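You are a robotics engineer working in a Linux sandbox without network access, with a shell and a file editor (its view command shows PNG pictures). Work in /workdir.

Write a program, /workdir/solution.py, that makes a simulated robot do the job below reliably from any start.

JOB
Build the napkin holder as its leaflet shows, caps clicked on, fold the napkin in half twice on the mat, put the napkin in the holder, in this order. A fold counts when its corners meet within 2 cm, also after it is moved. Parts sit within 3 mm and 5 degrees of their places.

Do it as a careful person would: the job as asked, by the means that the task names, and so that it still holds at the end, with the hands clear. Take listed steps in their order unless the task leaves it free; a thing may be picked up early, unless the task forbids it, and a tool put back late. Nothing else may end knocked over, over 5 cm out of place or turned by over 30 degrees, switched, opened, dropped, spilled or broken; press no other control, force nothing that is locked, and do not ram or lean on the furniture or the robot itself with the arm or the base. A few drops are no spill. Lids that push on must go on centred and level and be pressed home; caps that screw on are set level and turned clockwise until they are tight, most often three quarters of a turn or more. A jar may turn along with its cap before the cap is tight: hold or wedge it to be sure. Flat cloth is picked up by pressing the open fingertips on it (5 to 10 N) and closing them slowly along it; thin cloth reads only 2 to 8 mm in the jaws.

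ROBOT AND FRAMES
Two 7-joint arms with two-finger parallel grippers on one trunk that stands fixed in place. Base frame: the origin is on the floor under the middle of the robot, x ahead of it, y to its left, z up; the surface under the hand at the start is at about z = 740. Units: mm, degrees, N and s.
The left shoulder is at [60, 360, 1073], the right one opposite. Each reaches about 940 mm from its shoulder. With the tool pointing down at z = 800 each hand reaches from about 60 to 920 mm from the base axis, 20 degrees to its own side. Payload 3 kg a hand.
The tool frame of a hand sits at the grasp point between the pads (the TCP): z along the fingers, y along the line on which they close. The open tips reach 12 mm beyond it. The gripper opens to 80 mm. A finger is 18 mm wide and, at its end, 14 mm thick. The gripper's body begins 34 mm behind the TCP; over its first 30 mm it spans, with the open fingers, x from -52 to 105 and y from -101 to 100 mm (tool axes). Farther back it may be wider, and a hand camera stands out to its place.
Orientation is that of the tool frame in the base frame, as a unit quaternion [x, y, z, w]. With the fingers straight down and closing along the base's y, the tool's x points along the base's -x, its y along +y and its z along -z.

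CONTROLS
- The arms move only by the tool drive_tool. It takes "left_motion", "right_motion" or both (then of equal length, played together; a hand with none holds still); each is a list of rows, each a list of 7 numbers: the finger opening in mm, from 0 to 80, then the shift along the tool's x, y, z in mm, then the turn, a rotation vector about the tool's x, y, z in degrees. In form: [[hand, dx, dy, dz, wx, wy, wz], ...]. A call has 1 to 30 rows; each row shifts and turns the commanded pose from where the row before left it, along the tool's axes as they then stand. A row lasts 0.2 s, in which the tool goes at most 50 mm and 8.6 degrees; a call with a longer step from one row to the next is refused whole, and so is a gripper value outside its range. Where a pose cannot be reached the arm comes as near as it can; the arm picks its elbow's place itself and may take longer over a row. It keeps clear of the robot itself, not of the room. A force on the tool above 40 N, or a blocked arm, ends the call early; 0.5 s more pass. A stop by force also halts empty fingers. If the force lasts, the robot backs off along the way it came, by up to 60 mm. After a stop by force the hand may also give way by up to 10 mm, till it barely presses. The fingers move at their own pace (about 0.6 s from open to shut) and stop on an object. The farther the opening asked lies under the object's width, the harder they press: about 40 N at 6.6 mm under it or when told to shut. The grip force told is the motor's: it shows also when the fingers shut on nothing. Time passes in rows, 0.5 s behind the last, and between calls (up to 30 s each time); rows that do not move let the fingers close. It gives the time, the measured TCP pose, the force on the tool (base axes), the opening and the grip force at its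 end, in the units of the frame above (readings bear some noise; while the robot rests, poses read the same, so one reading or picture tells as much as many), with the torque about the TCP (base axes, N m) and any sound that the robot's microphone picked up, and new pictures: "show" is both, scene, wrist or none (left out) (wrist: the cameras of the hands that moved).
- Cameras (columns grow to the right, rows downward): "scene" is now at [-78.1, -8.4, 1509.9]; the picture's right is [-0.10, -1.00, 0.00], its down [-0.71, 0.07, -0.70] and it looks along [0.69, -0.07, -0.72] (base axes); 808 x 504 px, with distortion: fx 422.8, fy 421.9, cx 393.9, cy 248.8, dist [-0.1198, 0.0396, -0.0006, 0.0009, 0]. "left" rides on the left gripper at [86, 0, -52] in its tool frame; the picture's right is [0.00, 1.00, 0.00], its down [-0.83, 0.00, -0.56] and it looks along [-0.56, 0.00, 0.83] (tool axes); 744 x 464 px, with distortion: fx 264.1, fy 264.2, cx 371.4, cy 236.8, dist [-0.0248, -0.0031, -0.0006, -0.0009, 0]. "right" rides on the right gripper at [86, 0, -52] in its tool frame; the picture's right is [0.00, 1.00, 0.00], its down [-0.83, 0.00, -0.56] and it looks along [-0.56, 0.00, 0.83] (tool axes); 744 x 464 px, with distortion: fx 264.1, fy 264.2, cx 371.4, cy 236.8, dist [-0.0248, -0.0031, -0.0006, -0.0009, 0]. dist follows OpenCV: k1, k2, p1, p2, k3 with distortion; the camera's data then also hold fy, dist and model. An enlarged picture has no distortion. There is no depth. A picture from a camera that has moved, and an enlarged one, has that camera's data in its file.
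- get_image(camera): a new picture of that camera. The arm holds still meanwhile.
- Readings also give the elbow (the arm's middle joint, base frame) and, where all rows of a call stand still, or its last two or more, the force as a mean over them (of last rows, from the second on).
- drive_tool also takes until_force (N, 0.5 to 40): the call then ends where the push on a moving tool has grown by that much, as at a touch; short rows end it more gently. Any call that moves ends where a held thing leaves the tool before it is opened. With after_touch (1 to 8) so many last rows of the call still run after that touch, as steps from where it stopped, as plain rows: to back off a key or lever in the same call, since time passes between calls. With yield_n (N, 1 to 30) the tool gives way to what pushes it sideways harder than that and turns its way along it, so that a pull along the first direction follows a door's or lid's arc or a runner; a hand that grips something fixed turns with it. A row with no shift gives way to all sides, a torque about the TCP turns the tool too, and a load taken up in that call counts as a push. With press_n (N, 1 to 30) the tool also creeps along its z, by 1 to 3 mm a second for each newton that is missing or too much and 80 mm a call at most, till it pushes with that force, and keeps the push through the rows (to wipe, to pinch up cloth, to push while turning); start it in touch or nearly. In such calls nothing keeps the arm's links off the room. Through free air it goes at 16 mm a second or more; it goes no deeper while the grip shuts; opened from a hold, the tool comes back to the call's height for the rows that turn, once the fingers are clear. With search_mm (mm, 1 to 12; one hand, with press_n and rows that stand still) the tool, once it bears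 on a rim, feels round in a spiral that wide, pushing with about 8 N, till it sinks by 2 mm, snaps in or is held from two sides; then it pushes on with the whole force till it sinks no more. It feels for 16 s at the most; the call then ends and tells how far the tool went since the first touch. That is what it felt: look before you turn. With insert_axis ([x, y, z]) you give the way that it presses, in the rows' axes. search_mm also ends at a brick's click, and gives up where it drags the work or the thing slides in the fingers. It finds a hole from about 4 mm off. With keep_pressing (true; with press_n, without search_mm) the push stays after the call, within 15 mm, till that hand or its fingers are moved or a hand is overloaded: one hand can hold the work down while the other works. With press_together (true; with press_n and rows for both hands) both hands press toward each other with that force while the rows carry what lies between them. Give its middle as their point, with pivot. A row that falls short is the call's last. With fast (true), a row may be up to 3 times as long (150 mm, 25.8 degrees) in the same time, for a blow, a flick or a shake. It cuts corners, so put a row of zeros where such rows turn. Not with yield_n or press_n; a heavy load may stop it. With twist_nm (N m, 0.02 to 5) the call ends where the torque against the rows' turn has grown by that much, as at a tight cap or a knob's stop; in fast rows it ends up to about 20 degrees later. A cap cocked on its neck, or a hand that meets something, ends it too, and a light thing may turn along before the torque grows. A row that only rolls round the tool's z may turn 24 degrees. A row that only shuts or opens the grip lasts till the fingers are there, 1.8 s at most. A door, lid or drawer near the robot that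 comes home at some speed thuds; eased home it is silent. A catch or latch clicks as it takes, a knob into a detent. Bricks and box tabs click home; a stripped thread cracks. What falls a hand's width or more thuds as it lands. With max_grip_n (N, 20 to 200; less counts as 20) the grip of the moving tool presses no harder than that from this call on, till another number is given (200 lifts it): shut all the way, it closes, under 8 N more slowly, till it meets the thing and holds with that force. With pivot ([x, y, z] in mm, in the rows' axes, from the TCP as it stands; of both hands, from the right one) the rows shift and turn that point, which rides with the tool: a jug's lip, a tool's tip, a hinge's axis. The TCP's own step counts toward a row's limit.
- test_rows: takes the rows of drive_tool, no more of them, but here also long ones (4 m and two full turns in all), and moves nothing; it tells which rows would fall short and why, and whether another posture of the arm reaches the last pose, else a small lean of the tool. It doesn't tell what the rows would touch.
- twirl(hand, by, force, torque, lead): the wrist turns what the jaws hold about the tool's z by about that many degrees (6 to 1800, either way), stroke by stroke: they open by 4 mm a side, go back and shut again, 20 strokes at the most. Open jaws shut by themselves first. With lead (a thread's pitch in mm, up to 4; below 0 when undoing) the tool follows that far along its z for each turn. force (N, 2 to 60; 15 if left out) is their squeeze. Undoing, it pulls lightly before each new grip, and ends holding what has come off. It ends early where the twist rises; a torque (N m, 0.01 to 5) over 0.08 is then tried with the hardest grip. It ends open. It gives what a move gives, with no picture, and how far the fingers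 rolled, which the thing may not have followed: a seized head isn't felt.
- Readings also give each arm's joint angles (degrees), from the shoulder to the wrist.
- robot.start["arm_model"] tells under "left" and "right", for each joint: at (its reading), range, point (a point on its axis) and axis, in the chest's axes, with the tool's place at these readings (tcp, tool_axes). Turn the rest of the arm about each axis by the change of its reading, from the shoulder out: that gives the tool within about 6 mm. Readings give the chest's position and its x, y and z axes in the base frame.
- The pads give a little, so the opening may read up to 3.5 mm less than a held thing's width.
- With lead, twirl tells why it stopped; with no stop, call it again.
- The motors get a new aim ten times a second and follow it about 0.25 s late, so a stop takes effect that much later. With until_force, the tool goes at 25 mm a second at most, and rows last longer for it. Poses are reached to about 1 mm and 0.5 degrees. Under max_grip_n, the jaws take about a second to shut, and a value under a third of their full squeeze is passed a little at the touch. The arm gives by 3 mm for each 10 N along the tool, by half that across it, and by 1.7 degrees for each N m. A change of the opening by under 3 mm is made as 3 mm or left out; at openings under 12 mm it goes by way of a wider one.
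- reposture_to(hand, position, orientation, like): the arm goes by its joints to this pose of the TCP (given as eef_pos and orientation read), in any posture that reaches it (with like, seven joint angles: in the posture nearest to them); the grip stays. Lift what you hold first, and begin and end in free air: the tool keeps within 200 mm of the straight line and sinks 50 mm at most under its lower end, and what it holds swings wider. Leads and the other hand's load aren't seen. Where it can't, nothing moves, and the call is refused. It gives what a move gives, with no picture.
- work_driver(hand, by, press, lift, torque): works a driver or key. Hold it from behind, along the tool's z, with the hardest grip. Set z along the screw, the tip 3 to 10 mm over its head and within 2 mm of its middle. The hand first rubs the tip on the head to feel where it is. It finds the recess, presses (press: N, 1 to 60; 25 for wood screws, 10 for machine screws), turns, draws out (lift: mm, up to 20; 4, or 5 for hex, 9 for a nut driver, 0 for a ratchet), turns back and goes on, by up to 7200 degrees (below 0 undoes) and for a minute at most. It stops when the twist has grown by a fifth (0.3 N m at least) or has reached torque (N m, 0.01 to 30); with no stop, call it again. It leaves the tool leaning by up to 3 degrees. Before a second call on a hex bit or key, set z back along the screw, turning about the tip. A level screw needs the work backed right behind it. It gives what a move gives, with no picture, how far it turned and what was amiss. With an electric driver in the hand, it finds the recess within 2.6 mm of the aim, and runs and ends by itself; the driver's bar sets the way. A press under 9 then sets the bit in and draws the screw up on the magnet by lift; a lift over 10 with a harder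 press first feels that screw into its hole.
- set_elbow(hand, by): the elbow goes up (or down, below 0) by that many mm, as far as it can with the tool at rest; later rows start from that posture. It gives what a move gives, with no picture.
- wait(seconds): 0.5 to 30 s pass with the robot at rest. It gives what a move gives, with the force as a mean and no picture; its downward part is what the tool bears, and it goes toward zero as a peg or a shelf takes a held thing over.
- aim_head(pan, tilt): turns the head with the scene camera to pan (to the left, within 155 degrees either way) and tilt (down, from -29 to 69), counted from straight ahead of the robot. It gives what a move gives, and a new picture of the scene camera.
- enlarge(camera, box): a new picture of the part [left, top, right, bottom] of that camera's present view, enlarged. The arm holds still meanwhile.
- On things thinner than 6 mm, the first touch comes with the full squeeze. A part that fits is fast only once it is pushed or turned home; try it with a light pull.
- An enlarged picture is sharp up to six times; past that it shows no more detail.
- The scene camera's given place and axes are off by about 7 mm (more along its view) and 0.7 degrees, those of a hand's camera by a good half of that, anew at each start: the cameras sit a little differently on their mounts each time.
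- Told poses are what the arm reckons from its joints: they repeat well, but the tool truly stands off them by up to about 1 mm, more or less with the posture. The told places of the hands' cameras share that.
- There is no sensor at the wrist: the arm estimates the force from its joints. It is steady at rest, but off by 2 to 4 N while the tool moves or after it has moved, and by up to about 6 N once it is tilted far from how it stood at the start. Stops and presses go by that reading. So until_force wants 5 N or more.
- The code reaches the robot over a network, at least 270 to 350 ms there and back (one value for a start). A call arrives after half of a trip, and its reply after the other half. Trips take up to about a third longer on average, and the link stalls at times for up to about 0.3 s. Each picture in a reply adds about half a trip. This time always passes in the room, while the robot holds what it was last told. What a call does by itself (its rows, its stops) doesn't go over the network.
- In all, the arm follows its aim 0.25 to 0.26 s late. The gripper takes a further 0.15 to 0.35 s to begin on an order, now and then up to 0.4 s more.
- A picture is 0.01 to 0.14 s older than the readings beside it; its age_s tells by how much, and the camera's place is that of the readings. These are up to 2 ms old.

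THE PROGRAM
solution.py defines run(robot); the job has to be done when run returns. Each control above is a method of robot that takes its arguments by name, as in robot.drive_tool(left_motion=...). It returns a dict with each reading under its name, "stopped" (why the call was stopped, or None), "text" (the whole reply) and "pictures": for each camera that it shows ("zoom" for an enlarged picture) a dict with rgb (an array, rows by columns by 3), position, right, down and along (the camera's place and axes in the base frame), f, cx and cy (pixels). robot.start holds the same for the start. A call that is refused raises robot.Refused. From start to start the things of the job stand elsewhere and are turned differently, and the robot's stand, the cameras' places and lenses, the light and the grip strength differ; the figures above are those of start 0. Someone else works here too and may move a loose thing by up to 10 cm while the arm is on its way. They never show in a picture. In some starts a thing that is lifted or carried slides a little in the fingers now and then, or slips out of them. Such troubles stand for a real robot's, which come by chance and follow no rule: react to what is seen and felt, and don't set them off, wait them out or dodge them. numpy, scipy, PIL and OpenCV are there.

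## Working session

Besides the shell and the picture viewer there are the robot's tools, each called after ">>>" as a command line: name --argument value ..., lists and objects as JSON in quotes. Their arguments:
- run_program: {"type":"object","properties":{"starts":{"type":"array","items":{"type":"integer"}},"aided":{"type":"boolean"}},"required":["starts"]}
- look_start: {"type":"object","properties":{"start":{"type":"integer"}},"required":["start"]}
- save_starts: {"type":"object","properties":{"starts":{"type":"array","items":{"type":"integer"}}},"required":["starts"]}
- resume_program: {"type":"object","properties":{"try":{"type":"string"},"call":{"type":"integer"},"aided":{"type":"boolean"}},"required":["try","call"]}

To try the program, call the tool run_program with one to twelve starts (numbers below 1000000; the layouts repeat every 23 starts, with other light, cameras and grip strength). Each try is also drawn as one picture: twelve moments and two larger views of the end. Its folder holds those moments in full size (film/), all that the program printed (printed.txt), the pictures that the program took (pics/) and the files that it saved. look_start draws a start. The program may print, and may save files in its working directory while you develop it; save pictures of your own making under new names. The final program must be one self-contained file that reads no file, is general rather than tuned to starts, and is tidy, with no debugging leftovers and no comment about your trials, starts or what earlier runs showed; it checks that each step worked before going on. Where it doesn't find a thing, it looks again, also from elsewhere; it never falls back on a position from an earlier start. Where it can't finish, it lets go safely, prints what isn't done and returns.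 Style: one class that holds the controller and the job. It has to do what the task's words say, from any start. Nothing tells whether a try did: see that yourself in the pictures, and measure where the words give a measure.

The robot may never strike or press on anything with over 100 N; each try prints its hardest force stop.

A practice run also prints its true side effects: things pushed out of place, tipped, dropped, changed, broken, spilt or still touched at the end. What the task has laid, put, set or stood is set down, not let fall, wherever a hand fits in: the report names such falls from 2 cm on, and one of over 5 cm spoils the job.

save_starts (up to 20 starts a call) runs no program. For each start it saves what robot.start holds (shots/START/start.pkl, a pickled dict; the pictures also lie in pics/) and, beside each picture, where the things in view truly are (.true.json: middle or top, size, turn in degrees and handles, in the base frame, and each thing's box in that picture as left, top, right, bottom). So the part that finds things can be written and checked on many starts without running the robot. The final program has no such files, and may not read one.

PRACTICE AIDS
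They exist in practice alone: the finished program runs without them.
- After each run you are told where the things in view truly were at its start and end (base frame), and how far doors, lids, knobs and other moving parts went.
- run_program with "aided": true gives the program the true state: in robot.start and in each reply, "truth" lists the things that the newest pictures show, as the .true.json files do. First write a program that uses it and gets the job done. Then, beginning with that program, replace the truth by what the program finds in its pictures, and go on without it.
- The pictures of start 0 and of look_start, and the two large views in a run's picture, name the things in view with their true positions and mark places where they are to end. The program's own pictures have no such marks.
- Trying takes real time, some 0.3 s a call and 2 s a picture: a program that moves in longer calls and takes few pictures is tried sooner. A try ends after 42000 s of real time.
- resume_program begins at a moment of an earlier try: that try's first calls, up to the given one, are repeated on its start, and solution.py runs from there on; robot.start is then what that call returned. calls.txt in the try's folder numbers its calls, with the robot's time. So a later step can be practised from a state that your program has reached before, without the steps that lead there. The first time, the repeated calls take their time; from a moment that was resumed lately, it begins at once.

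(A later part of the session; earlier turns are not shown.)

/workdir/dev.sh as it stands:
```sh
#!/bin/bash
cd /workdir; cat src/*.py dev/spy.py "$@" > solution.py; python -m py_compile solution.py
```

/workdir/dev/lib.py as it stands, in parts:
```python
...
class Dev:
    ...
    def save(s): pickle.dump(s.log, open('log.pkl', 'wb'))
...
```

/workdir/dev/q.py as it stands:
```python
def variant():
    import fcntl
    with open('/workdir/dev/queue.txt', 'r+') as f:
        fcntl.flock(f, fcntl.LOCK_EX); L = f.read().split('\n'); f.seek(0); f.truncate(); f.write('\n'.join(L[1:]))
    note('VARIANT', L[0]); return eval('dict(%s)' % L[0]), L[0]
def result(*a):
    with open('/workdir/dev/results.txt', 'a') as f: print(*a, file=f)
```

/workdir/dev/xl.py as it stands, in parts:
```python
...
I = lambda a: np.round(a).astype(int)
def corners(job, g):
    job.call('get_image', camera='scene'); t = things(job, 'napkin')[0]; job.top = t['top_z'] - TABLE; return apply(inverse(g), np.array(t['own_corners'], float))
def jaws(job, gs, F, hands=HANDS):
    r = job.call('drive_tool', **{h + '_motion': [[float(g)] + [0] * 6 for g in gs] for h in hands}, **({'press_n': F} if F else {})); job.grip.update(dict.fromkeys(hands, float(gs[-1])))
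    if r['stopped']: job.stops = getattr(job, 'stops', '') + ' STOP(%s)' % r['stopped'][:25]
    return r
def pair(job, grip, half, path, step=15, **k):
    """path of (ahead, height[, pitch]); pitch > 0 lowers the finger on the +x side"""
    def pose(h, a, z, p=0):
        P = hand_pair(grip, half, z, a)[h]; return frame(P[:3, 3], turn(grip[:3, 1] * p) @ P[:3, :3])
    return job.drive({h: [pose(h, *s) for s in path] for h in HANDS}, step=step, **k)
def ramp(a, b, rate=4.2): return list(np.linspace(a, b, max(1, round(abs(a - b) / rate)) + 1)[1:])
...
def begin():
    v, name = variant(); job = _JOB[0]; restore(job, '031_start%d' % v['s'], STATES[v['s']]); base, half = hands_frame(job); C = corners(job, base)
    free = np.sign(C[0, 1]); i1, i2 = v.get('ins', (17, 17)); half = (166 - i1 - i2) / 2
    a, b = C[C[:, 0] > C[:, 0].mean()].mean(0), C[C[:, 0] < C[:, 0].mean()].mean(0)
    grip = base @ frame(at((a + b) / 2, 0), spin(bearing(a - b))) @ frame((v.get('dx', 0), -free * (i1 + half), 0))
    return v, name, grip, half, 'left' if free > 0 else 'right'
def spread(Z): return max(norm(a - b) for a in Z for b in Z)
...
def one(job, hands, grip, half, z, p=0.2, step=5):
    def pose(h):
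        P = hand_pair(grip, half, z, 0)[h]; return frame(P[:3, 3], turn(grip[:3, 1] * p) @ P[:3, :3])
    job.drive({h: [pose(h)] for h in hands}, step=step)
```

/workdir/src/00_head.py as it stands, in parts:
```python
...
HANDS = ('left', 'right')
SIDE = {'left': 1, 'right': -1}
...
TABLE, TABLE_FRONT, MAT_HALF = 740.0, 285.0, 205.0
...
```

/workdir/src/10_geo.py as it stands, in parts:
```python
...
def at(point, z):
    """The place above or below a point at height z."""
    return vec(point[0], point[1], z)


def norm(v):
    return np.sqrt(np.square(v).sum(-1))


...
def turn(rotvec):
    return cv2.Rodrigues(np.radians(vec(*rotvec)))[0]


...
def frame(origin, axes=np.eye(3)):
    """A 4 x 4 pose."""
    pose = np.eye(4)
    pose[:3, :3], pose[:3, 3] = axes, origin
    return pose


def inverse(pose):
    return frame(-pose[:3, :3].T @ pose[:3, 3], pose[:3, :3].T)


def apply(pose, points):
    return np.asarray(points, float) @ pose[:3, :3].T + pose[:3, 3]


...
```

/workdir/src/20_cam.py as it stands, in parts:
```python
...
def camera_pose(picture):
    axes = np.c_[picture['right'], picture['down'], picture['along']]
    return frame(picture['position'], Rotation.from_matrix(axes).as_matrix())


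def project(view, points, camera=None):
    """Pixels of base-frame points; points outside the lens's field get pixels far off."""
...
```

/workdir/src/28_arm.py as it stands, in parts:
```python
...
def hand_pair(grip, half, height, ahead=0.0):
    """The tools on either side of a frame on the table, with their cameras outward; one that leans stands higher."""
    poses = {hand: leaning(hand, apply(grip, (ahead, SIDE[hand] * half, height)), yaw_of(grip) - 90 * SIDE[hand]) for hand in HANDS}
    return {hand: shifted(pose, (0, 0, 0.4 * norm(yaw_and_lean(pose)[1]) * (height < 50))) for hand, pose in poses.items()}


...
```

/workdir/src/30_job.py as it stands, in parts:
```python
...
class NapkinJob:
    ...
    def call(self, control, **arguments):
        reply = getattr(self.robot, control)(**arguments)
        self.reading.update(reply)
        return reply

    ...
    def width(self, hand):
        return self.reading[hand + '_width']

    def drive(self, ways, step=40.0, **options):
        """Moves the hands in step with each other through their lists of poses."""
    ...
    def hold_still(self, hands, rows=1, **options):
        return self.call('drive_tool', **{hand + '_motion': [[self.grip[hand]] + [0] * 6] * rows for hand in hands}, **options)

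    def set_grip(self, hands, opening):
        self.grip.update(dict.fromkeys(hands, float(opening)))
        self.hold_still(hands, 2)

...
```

```bash
cd /workdir && cat src/32_build.py; tail -30 dev/results.txt; cat tools/ex.py
```

```text
    # ------------------------------------------------------------ building the holder

    def plan_panel(self, colour, sides):
        """The hand, panel, grasp and seat that leave the most room."""
        options = []
        for panel in (pose for name, pose in self.loose_panels if name == colour):
            obstacles = self.obstacles(but=panel)
            for hand, lean in itertools.product(HANDS, (0, 12, -12)):
                grasp = tool((-19, 0, 32), 0, lean)

                def cost(pose):
                    effort = strain(hand, pose @ grasp)
                    return effort + crowding(pose @ grasp, 16, obstacles) / 10 if effort < np.inf else effort
                ends = [frame((0, 0, 0), spin(yaw)) for yaw in (0, 180)]
                source = min((panel @ end for end in ends), key=cost)
                side, seat = min(((side, slot_frame(side) @ end) for side in sides for end in ends),
                                 key=lambda pair: cost(self.holder @ pair[1]))
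                total = cost(source) + cost(self.holder @ seat) + abs(lean) / 2
                options.append((total, hand, source, grasp, side, seat))
        total, *best = min(options, key=lambda option: option[0])
        if total == np.inf:
            raise Trouble(f'no {colour} panel can be brought to its slot')
        return best

    def slot_in(self, hand, held, locate_held, seat):
        """Rolls the panel so that one bottom edge leads, slides that edge into both slots, rights the panel and
        lowers it. The loose holder gives way to the panel and so lines up with it."""
        inward = np.sign(apply(inverse(self.holder @ seat), shoulder(hand))[1])
        edge = frame((0, inward * PANEL_THICK / 2, 0))

        def entering(along, aside, depth, roll):
            lead = frame((along, inward * aside, POST_TOP - FLOOR - depth), turn((-inward * roll, 0, 0)))
            return seat @ lead @ inverse(edge)

        above = entering(0, 0.8, -9, 15)
        held, holder = self.line_up(hand, held, panel_box, locate_held, above)
        self.settle(hand, holder @ above @ inverse(held), 0.7)
        stages = [(0, 0.8, -2, 15), (0, 0.8, 2.2, 15), (3, 0.8, 2.6, 15), (3, 0.8, 2.6, 15), (-3, 0.8, 3, 15), (-3, 0.8, 3, 15),
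                  (-1.5, 3, 3.6, 15), (-1.5, 5, 4.2, 15), (-1.5, 5, 4.5, 10), (-1.5, 4.5, 7, 4), (-1.5, 4.5, 12, 0)]
        self.move({hand: [holder @ entering(*stage) @ inverse(held) for stage in stages]}, step=1.5, tolerance=10)
        home = (holder @ seat @ inverse(held))[2, 3]
        self.drive({hand: [raised(self.pose(hand), home - 1.5)]}, step=4, until_force=10)
        if self.pose(hand)[2, 3] > home + 2:
            raise Misfit("the panel doesn't go into its slots")

    def regrip_panel(self, hand, grasp, seat):
        """Stands the held panel on the holder's floor, which levels it, and takes it anew."""
        yaw = yaw_of(self.holder @ seat)
        yaw = min((yaw - 25, yaw + 25), key=lambda y: strain(hand, frame(at(self.holder[:3, 3], TABLE), spin(y)) @ grasp))
        panel = self.set_down(hand, inverse(grasp), yaw, 11)
        self.loosen(hand, 14)
        self.move({hand: [panel @ grasp]}, step=3)
        view = self.look(hand)
        panel, support = track(dict(view, covered=view['body']), panel_outline(whole=True), panel, (10, 2, 0.5, 1))
        if support > 0.8:
            self.move({hand: [levelled(panel, TABLE + FLOOR) @ grasp]}, step=3, tolerance=1.5)
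        held = inverse(self.pose(hand)) @ levelled(panel, TABLE + FLOOR)
        self.take(hand, (3, 8))
        return held

    def fit_panel(self, colour, sides):
        def locate(view, pose):
            pose, support = track(view, panel_outline(), pose, (6, 4, 0.5, 1.5))
            if support < 0.8 or panel_colour(view, pose) != colour:
                raise Trouble(f"the {colour} panel isn't where it was")
            return levelled(pose, TABLE + RACK_FLOOR)

        def locate_held(view, pose):
            pose, support = track(dict(view, covered=view['body']), panel_outline(whole=True), pose, (1.2, 0.8, 1, 0.4), tilt=0.4)
            if support < 0.8:
                raise Misfit(f'the {colour} panel has shifted in the fingers')
            return pose

        self.find_panel(colour)
        hand, source, grasp, side, seat = self.plan_panel(colour, sides)
        held = self.pick(hand, source, locate, grasp, 18, (3, 8))
        for _ in range(5):
            try:
                self.slot_in(hand, held, locate_held, seat)
                break
            except Misfit:
                held = self.regrip_panel(hand, grasp, seat)
        else:
            self.set_down(hand, held, yaw_of(self.holder @ seat) + 25, 8)
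            self.let_go(hand, 20)
            raise Trouble(f"the {colour} panel doesn't go into its slots")
        self.let_go(hand, 20)
        self.seated.add(side)

    def plan_cap(self):
        """The hand, cap, grasp and seat to go on with, chosen so that the other caps find a place too."""
        corners = sorted(set(range(4)) - self.capped)
        styles = list(itertools.product(HANDS, (0, 12, -12, 22, -22)))

        def best_way(hand, lean, place, obstacles):
            grasp = tool((0, 0, 14.3 + abs(lean) / 9), 0, lean)
            poses = [frame(place, spin(yaw)) for yaw in range(-180, 180, 15)]
            efforts = sorted((strain(hand, pose @ grasp) + abs(twist(hand, pose @ grasp) - 45) / 200, k) for k, pose in enumerate(poses))
            best = (np.inf, poses[0], grasp)
            for effort, k in efforts:
                if effort < best[0]:
                    best = min(best, (effort + crowding(poses[k] @ grasp, 34, obstacles), poses[k], grasp), key=lambda way: way[0])
            return best

        picks, places = {}, {}
        for index, cap in enumerate(self.loose_caps):
            obstacles = self.obstacles(but=cap)
            picks.update({(index, style): best_way(*style, cap[:3, 3], obstacles) for style in styles})
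        leaflet = self.obstacles()
        leaflet = leaflet[leaflet[:, 2] > TABLE + PEG_TOP + 1]
        for corner, style in itertools.product(corners, styles):
            places[corner, style] = best_way(*style, (self.holder @ cap_frame(corner))[:3, 3], leaflet)

        def pairing(index, corner):
            cost, style = min((picks[index, s][0] + places[corner, s][0] + abs(s[1]) / 4, s) for s in styles)
            return min(cost, 1000), index, corner, style
        count = min(len(corners), len(self.loose_caps))
        plans = [[pairing(*pair) for pair in zip(indices, order)] for indices in itertools.combinations(range(len(self.loose_caps)), count)
                 for order in itertools.permutations(corners, count)]
        cost, index, corner, style = min(min(plans, key=lambda steps: sum(step[0] for step in steps)), default=(1000,) * 4)
        if cost >= 1000:
            raise Trouble('no cap can be brought to a post')
        _, source, grasp = picks[index, style]
        return style[0], source, grasp, corner, inverse(self.holder) @ places[corner, style][1]

    def fit_cap(self):
        def locate(view, pose):
            caps = self.caps_in(view, pose[:2, 3], 30)
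            if not caps:
                raise Trouble("the cap isn't where it was")
            return frame(min((cap[:3, 3] for cap in caps), key=lambda place: norm(place - pose[:3, 3])), pose[:3, :3])

        def locate_held(view, pose):
            return pose

        self.see_caps()
        hand, source, grasp, corner, seat = self.plan_cap()
        held = self.pick(hand, source, locate, grasp, 34, (17, 24))
        held[1, 3] = 0
        try:
            clicked = self.set_on_peg(hand, held, locate_held, seat)
        except Misfit:
            self.set_down(hand, held, yaw_of(self.holder @ seat), 6)
            self.let_go(hand, 34)
            raise
        self.let_go(hand, 34)
        self.capped.add(corner)
        if not clicked:
            self.click_on(hand, corner)

    def set_on_peg(self, hand, held, locate_held, seat):
        """Lowers the held cap over the peg with a light push. Returns whether it clicked already."""
        for offset in (0, 1.5, -1.5, 0, 3, -3):
            above = seat @ frame((offset, 0, 13))
            held, holder = self.line_up(hand, held, cap_box, locate_held, above)
            self.settle(hand, holder @ above @ inverse(held), 0.7)
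            home = (holder @ seat @ inverse(held))[2, 3]
            reply = self.drive({hand: [raised(self.pose(hand), home - 1.5)]}, step=1.5, until_force=7)
            if self.pose(hand)[2, 3] < home + 3.5:
                return 'snap' in str(reply.get('heard'))
            self.rise([hand], 850)
        raise Misfit("the cap doesn't go over its peg")

    def click_on(self, hand, corner):
        """Presses on the cap's top with the shut fingertips till it clicks."""
        for force in (28, 33):
            top = apply(self.holder @ cap_frame(corner), (0, 0, CAP_HIGH))
            touching = leaning(hand, top, yaw_and_lean(self.pose(hand))[0]) @ frame((0, 0, -12))
            self.grip[hand] = 0.0
            self.travel({hand: shifted(touching, (0, 0, 30))})
            if self.track_holder(self.look(hand)) is None or norm(apply(self.holder @ cap_frame(corner), (0, 0, CAP_HIGH)) - top) > 4:
                self.measure_holder(hand)
                continue
            push = unit(touching[:3, 2] + (0, 0, -1))
            self.move({hand: [shifted(touching, (0, 0, 8))]}, step=8)
            reply = self.drive({hand: [touching, shifted(touching, push * (0.3 * force + 3))]}, step=1.2, until_force=force)
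            self.rise([hand], 850)
            if 'snap' in str(reply.get('heard')):
                return
        raise Trouble("the cap doesn't click on")

    def persist(self, step, done, tries):
        """Repeats a step till it is done."""
        while not done():
            try:
                step()
            except Trouble as trouble:
                print(f'{trouble}')
                tries -= 1
                if not tries:
                    raise
                self.rise(HANDS, TRAVEL)

    def build(self):
        for colour, sides in (('blue', {1, 3}), ('white', {0, 2})):
            self.persist(lambda: self.fit_panel(colour, sides - self.seated), lambda: sides <= self.seated, 3)
        self.persist(self.fit_cap, lambda: len(self.capped) == 4, 3)
s=70,dx=2,op=48,ins=(17,25),path=[(70,0,0),(140,0,20),(280,0,40)] | [[154, -115, -69], [-153, -117, -69], [-151, -119, -69], [147, -117, -68]] [[110, -60, -140], [-96, -84, -140], [-93, -86, -140], [104, -64, -139]] [[34, -37, -213], [27, -34, -211], [21, -38, -202], [28, -40, -200]] 2.9
"""ex.py cols width run... -> all enlarged pictures of these runs"""
from replay import *
cols,w=int(sys.argv[1]),int(sys.argv[2]); ims=[];names=[]
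for r in sys.argv[3:]:
    d=glob.glob('/workdir/runs/%03d_*'%int(r))[0]; L=load_log(d)
    for n in [i+1 for i,l in enumerate(L) if l[0]=='enlarge']:
        ims.append(cv2.resize(pic(d,n,L),(w,int(w*0.66)),interpolation=cv2.INTER_AREA)); names.append('%s:%d'%(r,n))
sheet(ims,'/workdir/v/a.png',cols,1,names)
```

```bash
cd /workdir && cat > dev/x17.py <<'EOF'
def main(job):
    v, name, grip, half, fh = begin(); F = 7; op = v['op']; job.grip = dict.fromkeys(HANDS, float(op)); out = [name, '|']
    ch = 'left' if fh == 'right' else 'right'; s = SIDE[ch]
    def H(h, y, z, roll, a=0, g=grip):
        """y toward O; roll>0 leans the hand's body outward"""
        return frame(apply(g, (a, s * y, z)), turn(g[:3, 0] * -roll * SIDE[h]) @ hand_pair(g, half, 100)[h][:3, :3])
    pair(job, grip, half, [(0, 35), (0, 19)], 25); one(job, HANDS, grip, half, 16)
    jaws(job, [op] * 5 + ramp(op, 12) + [12], F); one(job, HANDS, grip, half, 19); jaws(job, [0] * 3, 0, [ch]); jaws(job, [40] * 3, 0, [fh])
    job.drive({fh: [H(fh, -half, 70, 0), H(fh, -half - 60, 150, 25)]}, step=30); job.grip[fh] = 76.
    def show(g=grip):
        Z = corners(job, g) - apply(inverse(g), job.pose(ch)[:3, 3]); out.append(I(Z).tolist())
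        px = project(dict(job.reading['pictures']['scene'], camera=camera_pose(job.reading['pictures']['scene'])), at(g[:3, 3], job.pose(ch)[2, 3] - 60)[None])[0]
        job.call('enlarge', camera=fh, box=[122, 130, 622, 460]); job.call('enlarge', camera='scene', box=[int(px[0] - 120), int(px[1] - 80), int(px[0] + 120), int(px[1] + 80)])
    zc, (yb, zb, lean) = v['zc'], v['B']
    job.drive({ch: [H(ch, half, zc, v.get('rc', 0))]}, step=10); job.hold_still([ch], 3)
    G = H(fh, half - yb, zb, lean)
    job.drive({fh: [G @ frame((0, 0, -60))]}, step=20); show()
    job.drive({fh: [G]}, step=10); show()
    jaws(job, ramp(76, 0, 8) + [0, 0], 0, [fh]); show(); out.append((job.width(fh), job.width(ch)))
    d = norm(job.pose(fh)[:3, 3] - job.pose(ch)[:3, 3]); hf = v.get('hf', 62); dz = v.get('dz', 0); r = v.get('r', 8); out.append('d%d' % d)
    def P(path, step, g): job.drive({ch: [H(ch, hf, z, r, a, g) for a, z in path], fh: [H(fh, -hf, z + dz, r, a, g) for a, z in path]}, step=step)
    P([(0, 170), (0, 230)], 12, grip); job.hold_still(HANDS, 3); show()
    g = frame((560, 235, TABLE)); P([(170, 220)], 20, g); job.hold_still(HANDS, 4); Z = corners(job, g); h = job.pose(ch)[2, 3] - TABLE - Z[:, 2]; Hh = float(np.median(h))
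    path = [(Hh + 73, Hh + 2), (Hh + 23, Hh - 16), (Hh - 27, Hh - 40), (75, 78), (30, 36), (0, 22)]
    P([(path[0][0], 205), path[0]], 20, g); job.hold_still(HANDS, 4); P(path[1:], 12, g); Z = corners(job, g)
    out += ['\n   H', I(h), 'lay', I(Z[:, 0]), I(Z[:, 1]), 'e%d' % spread(Z)]
    job.set_grip(HANDS, 26); P([(-25, 25), (-50, 45), (-50, 130)], 8, g); Z = corners(job, g); out += ['end', I(Z[:, 0]), I(Z[:, 1]), 'e%d' % spread(Z), 'top', job.top]
    job.call('enlarge', camera=fh, box=[122, 130, 622, 460]); job.call('enlarge', camera=ch, box=[122, 130, 622, 460])
    result(*out, getattr(job, 'stops', ''))
EOF
cat > dev/queue.txt <<'EOF'
s=70,dx=2,op=48,ins=(17,25),zc=130,B=(115,55,25)
EOF
: > dev/results.txt; ./dev.sh dev/nap.py dev/q.py dev/xl.py dev/x17.py; ls runs | grep 031
```

```text
031_start68
031_start69
031_start70
031_start71
031_start74
031_start81
031_start83
031_start89
```

>>> resume_program --try "031_start70" --call 65 --aided true

```text
start 70: the program ran to its end; ended at 242 s after 40 calls; force stops 0; side effects: none; picture: runs/091_start70/film.png
truly, at the start (base frame, mm): holder middle [623.0, 5.0, 768.0], turned -85.0 degrees; snowflake panel middle [591.0, -191.0, 764.0], turned -7.0 degrees; lettered panel middle [587.0, -227.0, 764.0], turned -7.0 degrees; snowflake panel middle [582.0, -263.0, 764.0], turned -7.0 degrees; lettered panel middle [578.0, -299.0, 764.0], turned -7.0 degrees; snow cap middle [791.0, -140.0, 750.0], turned -171.0 degrees; snow cap middle [801.0, 12.0, 750.0], turned -178.0 degrees; snow cap middle [788.0, -36.0, 750.0], turned -100.0 degrees; snow cap middle [792.0, -245.0, 750.0], turned 100.0 degrees; napkin middle [692.0, 365.0, 741.0], its own corners [[490.0, 489.0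, 741.0], [567.0, 164.0, 741.0], [893.0, 248.0, 741.0], [818.0, 558.0, 741.0]], 98% lying open; mat top [710.0, 360.0, 740.0], turned 90.0 degrees; holder top [623.0, 5.0, 748.0], turned 95.0 degrees; panel rest middle [584.0, -245.0, 748.0], turned -97.0 degrees; long snowflake arm middle [585.0, -372.0, 746.0], turned -3.0 degrees; long snowflake arm middle [585.0, -438.0, 746.0], turned 1.0 degrees; long snowflake arm middle [735.0, -372.0, 746.0], turned 3.0 degrees
truly, at the end (base frame, mm): holder middle [623.0, 5.0, 768.0], turned -85.0 degrees; snowflake panel middle [591.0, -191.0, 764.0], turned -7.0 degrees; lettered panel middle [587.0, -227.0, 764.0], turned -7.0 degrees; snowflake panel middle [582.0, -263.0, 764.0], turned -7.0 degrees; lettered panel middle [578.0, -299.0, 764.0], turned -7.0 degrees; snow cap middle [791.0, -140.0, 750.0], turned -171.0 degrees; snow cap middle [801.0, 12.0, 750.0], turned -178.0 degrees; snow cap middle [788.0, -36.0, 750.0], turned -100.0 degrees; snow cap middle [792.0, -245.0, 750.0], turned 100.0 degrees; napkin middle [709.0, 219.0, 753.0], its own corners [[642.0, 152.0, 741.0], [635.0, 149.0, 741.0], [628.0, 155.0, 741.0], [663.0, 160.0, 741.0]], 22% lying open; mat top [710.0, 360.0, 740.0], turned 90.0 degrees; holder top [623.0, 5.0, 748.0], turned 95.0 degrees; panel rest middle [584.0, -245.0, 748.0], turned -97.0 degrees
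calls 40 time 240
```

```bash
cd /workdir && cat dev/results.txt; cd tools && python ex.py 4 450 91
```

```text
s=70,dx=2,op=48,ins=(17,25),zc=130,B=(115,55,25) | [[112, -86, -130], [-100, -101, -130], [-98, -103, -130], [106, -88, -128]] [[112, -86, -130], [-100, -102, -130], [-98, -104, -130], [106, -88, -128]] [[95, -94, -130], [-98, -102, -130], [-95, -103, -130], [88, -97, -128]] (3.2, 2.9) d136 [[19, -138, -136], [15, -137, -133], [14, -141, -127], [26, -131, -120]] 
   H [136 133 126 122] lay [132 130 130 131] [-64 -65 -67 -59] e14 end [ 82  75  68 103] [-83 -86 -80 -75] e35 top 51.0 
```

View /workdir/v/a.png

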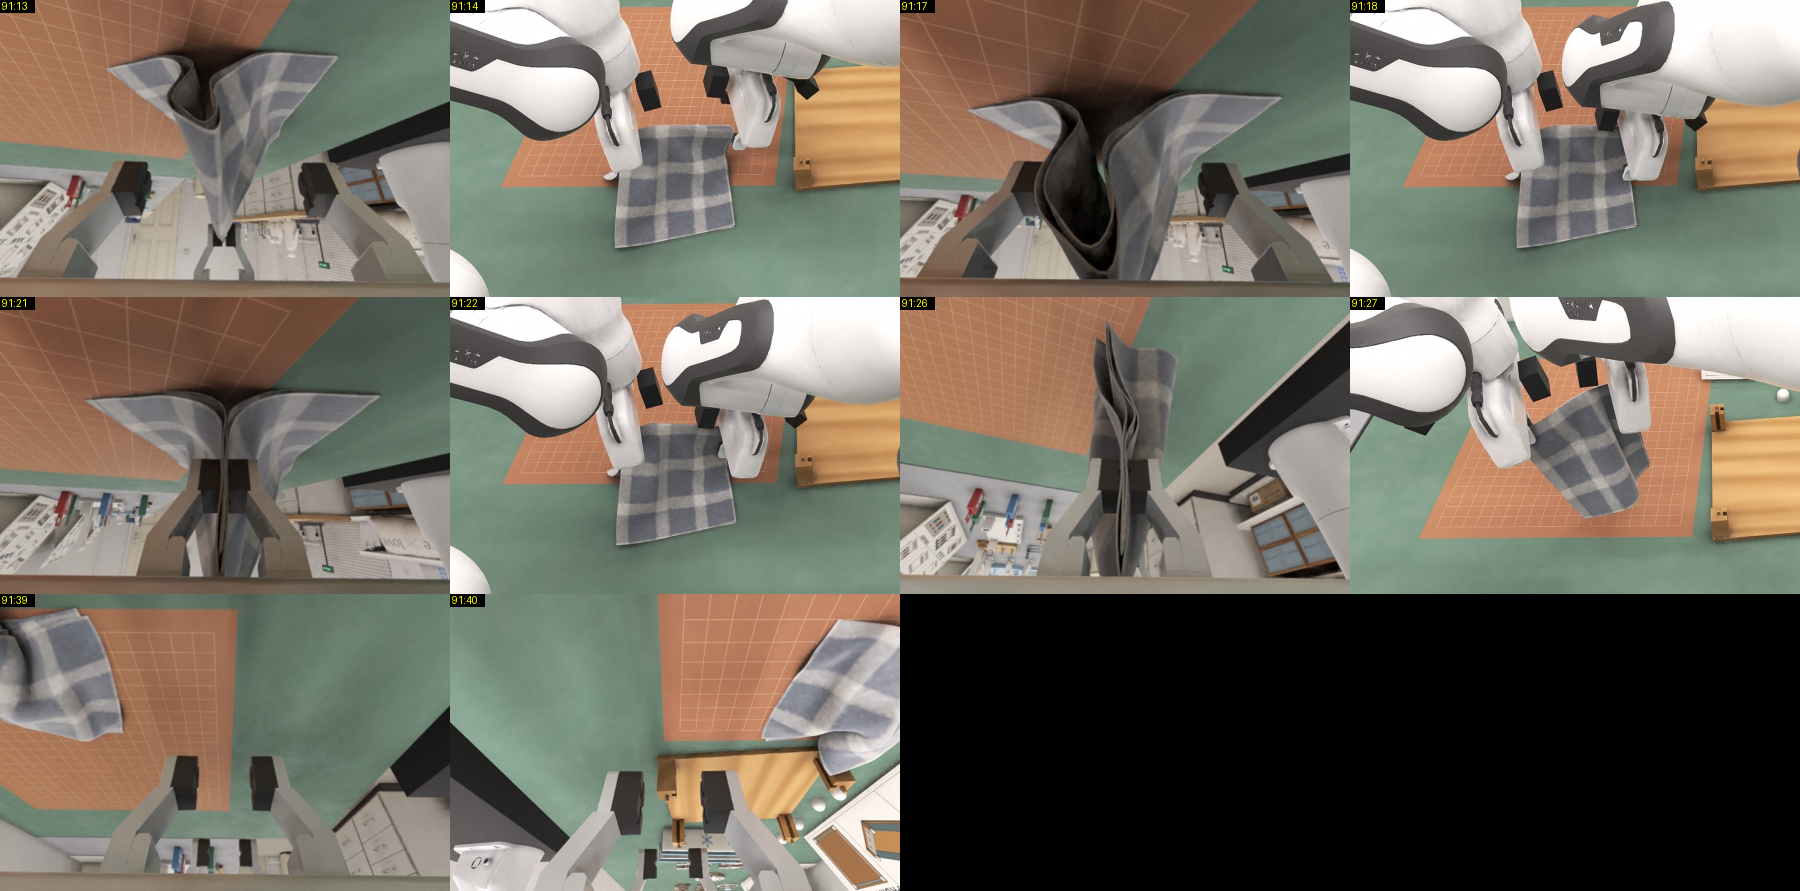

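```bash
cd /workdir && tail -14 runs/091_start70/spy.txt | cut -c1-220; ls runs/091_start70/film; python -c "
from PIL import Image
import glob
fs=sorted(glob.glob('runs/091_start70/film/*'))[-4:]
ims=[Image.open(f).convert('RGB') for f in fs]; print(ims[0].size)
w,h=640,int(640*ims[0].size[1]/ims[0].size[0])
S=Image.new('RGB',(2*w,2*h))
for k,i in enumerate(ims): S.paste(i.resize((w,h)),((k%2)*w,(k//2)*h))
S.save('v/a.png')"
```

```text
#27 main>show camera=scene box=[152, 158, 392, 318]
#28 main>P  l [674.4, 304.5, 961.7] w2.9 F[-1, 1, -1] r [669.1, 185.3, 962.8] w3.2 F[-1, 2, -2]
#29 _run_code>main  l [674.2, 304.9, 961.8] w2.9 F[-1, 1, -1] r [668.8, 185.5, 962.9] w3.2 F[-1, 2, -2]
#30 main>corners camera=scene
#31 main>P  l [691.7, 302.6, 958.0] w2.9 F[-1, -1, 0] r [669.9, 183.9, 962.3] w3.2 F[0, 1, -1]
#32 _run_code>main  l [691.6, 302.7, 958.2] w2.9 F[-1, -1, 0] r [670.0, 183.9, 962.5] w3.2 F[0, 0, -1]
#33 main>P  l [698.3, 301.4, 927.3] w2.9 F[0, 1, 0] r [677.3, 180.3, 940.9] w3.2 F[-2, 0, -1]
#34 main>corners camera=scene
#35 main>set_grip  l [698.2, 301.5, 927.3] w25.7 F[0, 1, 0] r [677.2, 180.3, 940.9] w26.3 F[-2, 0, -1]
#36 main>P  l [530.5, 297.5, 769.3] w25.7 F[1, 0, -2] r [530.4, 173.8, 768.7] w26.3 F[-2, -1, -2]
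#37 main>P  l [510.0, 296.6, 871.4] w25.7 F[-1, 0, -1] r [510.7, 173.9, 870.1] w26.3 F[0, -2, -4]
#38 main>corners camera=scene
#39 _run_code>main camera=right box=[122, 130, 622, 460]
#40 _run_code>main camera=left box=[122, 130, 622, 460]
00_169s.png
01_173s.png
02_188s.png
03_199s.png
04_202s.png
05_205s.png
06_217s.png
07_223s.png
08_228s.png
09_240s.png
10_240s.png
11_242s.png
(640, 400)
```

View /workdir/v/a.png

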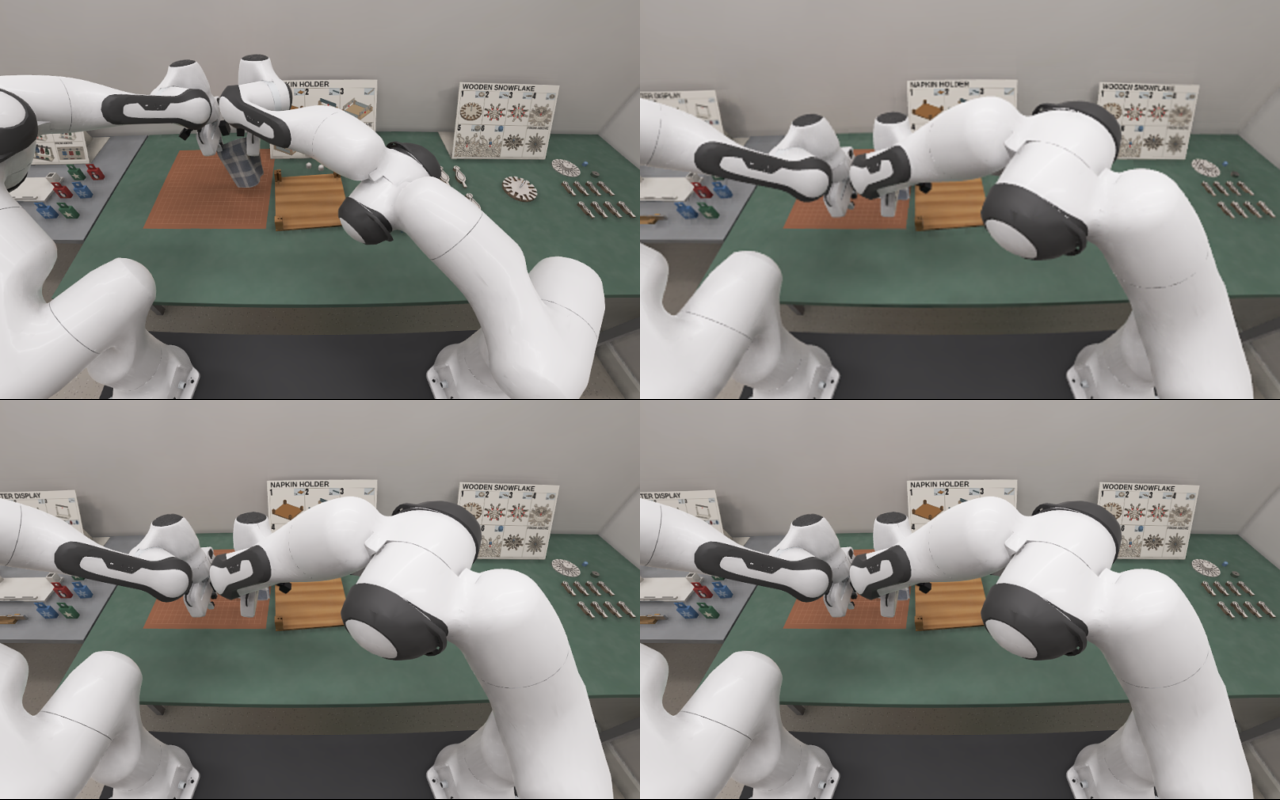

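```bash
cd /workdir && sed -i 's/g = frame((560, 235, TABLE))/g = frame((440, 235, TABLE))/' dev/x17.py && cat > dev/queue.txt <<'EOF'
s=70,dx=2,op=48,ins=(17,25),zc=130,B=(124,82,20)
s=83,dx=2,op=48,ins=(17,25),zc=130,B=(124,82,20)
s=69,dx=2,op=48,ins=(17,25),zc=130,B=(124,82,20)
EOF
: > dev/results.txt; ./dev.sh dev/nap.py dev/q.py dev/xl.py dev/x17.py
```

```text
(no output)
```

>>> resume_program --try "031_start70" --call 65 --aided true

```text
start 70: the program ran to its end; ended at 236 s after 39 calls; force stops 0; side effects: none; picture: runs/092_start70/film.png
truly, at the start (base frame, mm): holder middle [623.0, 5.0, 768.0], turned -85.0 degrees; snowflake panel middle [591.0, -191.0, 764.0], turned -7.0 degrees; lettered panel middle [587.0, -227.0, 764.0], turned -7.0 degrees; snowflake panel middle [582.0, -263.0, 764.0], turned -7.0 degrees; lettered panel middle [578.0, -299.0, 764.0], turned -7.0 degrees; snow cap middle [791.0, -140.0, 750.0], turned -171.0 degrees; snow cap middle [801.0, 12.0, 750.0], turned -178.0 degrees; snow cap middle [788.0, -36.0, 750.0], turned -100.0 degrees; snow cap middle [792.0, -245.0, 750.0], turned 100.0 degrees; napkin middle [692.0, 365.0, 741.0], its own corners [[490.0, 489.0, 741.0], [567.0, 164.0, 741.0], [893.0, 248.0, 741.0], [818.0, 558.0, 741.0]], 98% lying open; mat top [710.0, 360.0, 740.0], turned 90.0 degrees; holder top [623.0, 5.0, 748.0], turned 95.0 degrees; panel rest middle [584.0, -245.0, 748.0], turned -97.0 degrees; long snowflake arm middle [585.0, -372.0, 746.0], turned -3.0 degrees; long snowflake arm middle [585.0, -438.0, 746.0], turned 1.0 degrees; long snowflake arm middle [735.0, -372.0, 746.0], turned 3.0 degrees
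truly, at the end (base frame, mm): holder middle [623.0, 5.0, 768.0], turned -85.0 degrees; snowflake panel middle [591.0, -191.0, 764.0], turned -7.0 degrees; lettered panel middle [587.0, -227.0, 764.0], turned -7.0 degrees; snowflake panel middle [582.0, -263.0, 764.0], turned -7.0 degrees; lettered panel middle [578.0, -299.0, 764.0], turned -7.0 degrees; snow cap middle [791.0, -140.0, 750.0], turned -171.0 degrees; snow cap middle [801.0, 12.0, 750.0], turned -178.0 degrees; snow cap middle [788.0, -36.0, 750.0], turned -100.0 degrees; snow cap middle [792.0, -245.0, 750.0], turned 100.0 degrees; napkin middle [506.0, 237.0, 742.0], its own corners [[595.0, 158.0, 743.0], [594.0, 164.0, 742.0], [582.0, 166.0, 741.0], [569.0, 150.0, 743.0]], 27% lying open; mat top [710.0, 360.0, 740.0], turned 90.0 degrees; holder top [623.0, 5.0, 748.0], turned 95.0 degrees
calls 39 time 235
```

>>> resume_program --try "031_start83" --call 62 --aided true

```text
start 83: the program ran to its end; ended at 235 s after 39 calls; force stops 0; side effects: none; picture: runs/093_start83/film.png
truly, at the start (base frame, mm): holder middle [559.0, -82.0, 768.0], turned -89.0 degrees; snowflake panel middle [642.0, -272.0, 764.0], turned -12.0 degrees; lettered panel middle [635.0, -307.0, 764.0], turned -12.0 degrees; snowflake panel middle [627.0, -343.0, 764.0], turned -12.0 degrees; lettered panel middle [620.0, -378.0, 764.0], turned -12.0 degrees; snow cap middle [728.0, -23.0, 750.0], turned -96.0 degrees; snow cap middle [792.0, -44.0, 750.0], turned 73.0 degrees; snow cap middle [817.0, -157.0, 750.0], turned -86.0 degrees; snow cap middle [785.0, -285.0, 750.0], turned -114.0 degrees; napkin middle [763.0, 321.0, 741.0], its own corners [[564.0, 449.0, 741.0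], [633.0, 123.0, 741.0], [961.0, 199.0, 741.0], [894.0, 511.0, 741.0]], 98% lying open; mat top [710.0, 260.0, 740.0], turned 90.0 degrees; holder top [559.0, -82.0, 748.0], turned 91.0 degrees; panel rest middle [631.0, -325.0, 748.0], turned -102.0 degrees; long snowflake arm middle [585.0, -472.0, 746.0], turned -3.0 degrees; long snowflake arm middle [585.0, -538.0, 746.0], turned 1.0 degrees; long snowflake arm middle [735.0, -472.0, 746.0], turned 3.0 degrees
truly, at the end (base frame, mm): holder middle [559.0, -82.0, 768.0], turned -89.0 degrees; snowflake panel middle [642.0, -272.0, 764.0], turned -12.0 degrees; lettered panel middle [635.0, -307.0, 764.0], turned -12.0 degrees; snowflake panel middle [627.0, -343.0, 764.0], turned -12.0 degrees; lettered panel middle [620.0, -378.0, 764.0], turned -12.0 degrees; snow cap middle [728.0, -23.0, 750.0], turned -96.0 degrees; snow cap middle [792.0, -44.0, 750.0], turned 73.0 degrees; snow cap middle [817.0, -157.0, 750.0], turned -86.0 degrees; snow cap middle [785.0, -285.0, 750.0], turned -114.0 degrees; napkin middle [520.0, 283.0, 747.0], its own corners [[632.0, 376.0, 742.0], [564.0, 305.0, 741.0], [581.0, 169.0, 741.0], [585.0, 173.0, 741.0]], 34% lying open; mat top [710.0, 260.0, 740.0], turned 90.0 degrees; holder top [559.0, -82.0, 748.0], turned 91.0 degrees
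calls 39 time 234
```

>>> resume_program --try "031_start69" --call 63 --aided true

```text
start 69: the program ran to its end; ended at 225 s after 39 calls; force stops 0; side effects: none; picture: runs/094_start69/film.png
truly, at the start (base frame, mm): holder middle [559.0, -224.0, 768.0], turned -90.0 degrees; snowflake panel middle [542.0, -397.0, 764.0], turned -5.0 degrees; lettered panel middle [539.0, -433.0, 764.0], turned -5.0 degrees; snowflake panel middle [536.0, -469.0, 764.0], turned -5.0 degrees; lettered panel middle [533.0, -505.0, 764.0], turned -5.0 degrees; snow cap middle [799.0, -343.0, 750.0], turned -120.0 degrees; snow cap middle [808.0, -161.0, 750.0], turned -72.0 degrees; snow cap middle [744.0, -294.0, 750.0], turned -70.0 degrees; snow cap middle [723.0, -126.0, 750.0], turned 54.0 degrees; napkin middle [725.0, 180.0, 741.0], its own corners [[540.0, 328.0, 741.0], [576.0, -4.0, 741.0], [910.0, 40.0, 741.0], [874.0, 356.0, 741.0]], 98% lying open; mat top [710.0, 110.0, 740.0], turned 90.0 degrees; holder top [559.0, -224.0, 748.0], turned 90.0 degrees; panel rest middle [537.0, -451.0, 748.0], turned -95.0 degrees; long snowflake arm middle [585.0, -622.0, 746.0], turned -3.0 degrees
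truly, at the end (base frame, mm): holder middle [559.0, -224.0, 768.0], turned -90.0 degrees; snowflake panel middle [542.0, -397.0, 764.0], turned -5.0 degrees; lettered panel middle [539.0, -433.0, 764.0], turned -5.0 degrees; snowflake panel middle [536.0, -469.0, 764.0], turned -5.0 degrees; lettered panel middle [533.0, -505.0, 764.0], turned -5.0 degrees; snow cap middle [799.0, -343.0, 750.0], turned -120.0 degrees; snow cap middle [808.0, -161.0, 750.0], turned -72.0 degrees; snow cap middle [744.0, -294.0, 750.0], turned -70.0 degrees; snow cap middle [723.0, -126.0, 750.0], turned 54.0 degrees; napkin middle [516.0, 249.0, 746.0], its own corners [[634.0, 226.0, 741.0], [586.0, 252.0, 741.0], [576.0, 151.0, 741.0], [587.0, 165.0, 741.0]], 28% lying open; mat top [710.0, 110.0, 740.0], turned 90.0 degrees; holder top [559.0, -224.0, 748.0], turned 90.0 degrees; snowflake ornament pack middle [650.0, 610.0, 778.0], turned -84.0 degrees
calls 39 time 224
```

```bash
cd /workdir && cat dev/results.txt; cd tools && python ex.py 5 360 92 93 94
```

```text
s=70,dx=2,op=48,ins=(17,25),zc=130,B=(124,82,20) | [[111, -83, -128], [-103, -99, -128], [-100, -100, -128], [106, -87, -127]] [[111, -83, -128], [-103, -99, -128], [-100, -100, -128], [106, -87, -127]] [[108, -86, -128], [-101, -98, -128], [-98, -100, -128], [102, -88, -127]] (11.5, 2.9) d133 [[16, -136, -174], [3, -133, -178], [-8, -126, -172], [17, -144, -147]] 
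   H [173 176 171 145] lay [155 154 142 128] [-77 -71 -69 -84] e29 end [155 154 142 129] [-77 -71 -69 -85] e28 top 18.0 
s=83,dx=2,op=48,ins=(17,25),zc=130,B=(124,82,20) | [[118, -69, -129], [-109, -97, -129], [-104, -96, -128], [109, -71, -128]] [[118, -69, -129], [-109, -97, -129], [-104, -96, -128], [109, -71, -128]] [[118, -69, -129], [-108, -97, -129], [-103, -96, -128], [109, -72, -128]] (1.9, 1.9) d133 [[39, 7, -229], [-21, 5, -229], [-5, -126, -170], [1, -119, -165]] 
   H [219 219 171 165] lay [190 125 142 145] [142  70 -67 -63] e214 end [192 124 141 145] [141  70 -66 -62] e213 top 33.0 
s=69,dx=2,op=48,ins=(17,25),zc=130,B=(124,82,20) | [[104, -90, -130], [-98, -104, -130], [-95, -106, -130], [97, -91, -129]] [[101, -90, -130], [-98, -105, -130], [-95, -107, -130], [94, -91, -129]] [[100, -90, -130], [-94, -104, -130], [-91, -105, -130], [94, -92, -129]] (1.7, 3.4) d132 [[3, -67, -208], [-4, -62, -207], [-25, -129, -169], [20, -127, -164]] 
   H [210 209 172 168] lay [192 143 135 144] [ -7  19 -83 -69] e102 end [194 146 136 147] [ -9  17 -84 -70] e101 top 31.0 
```

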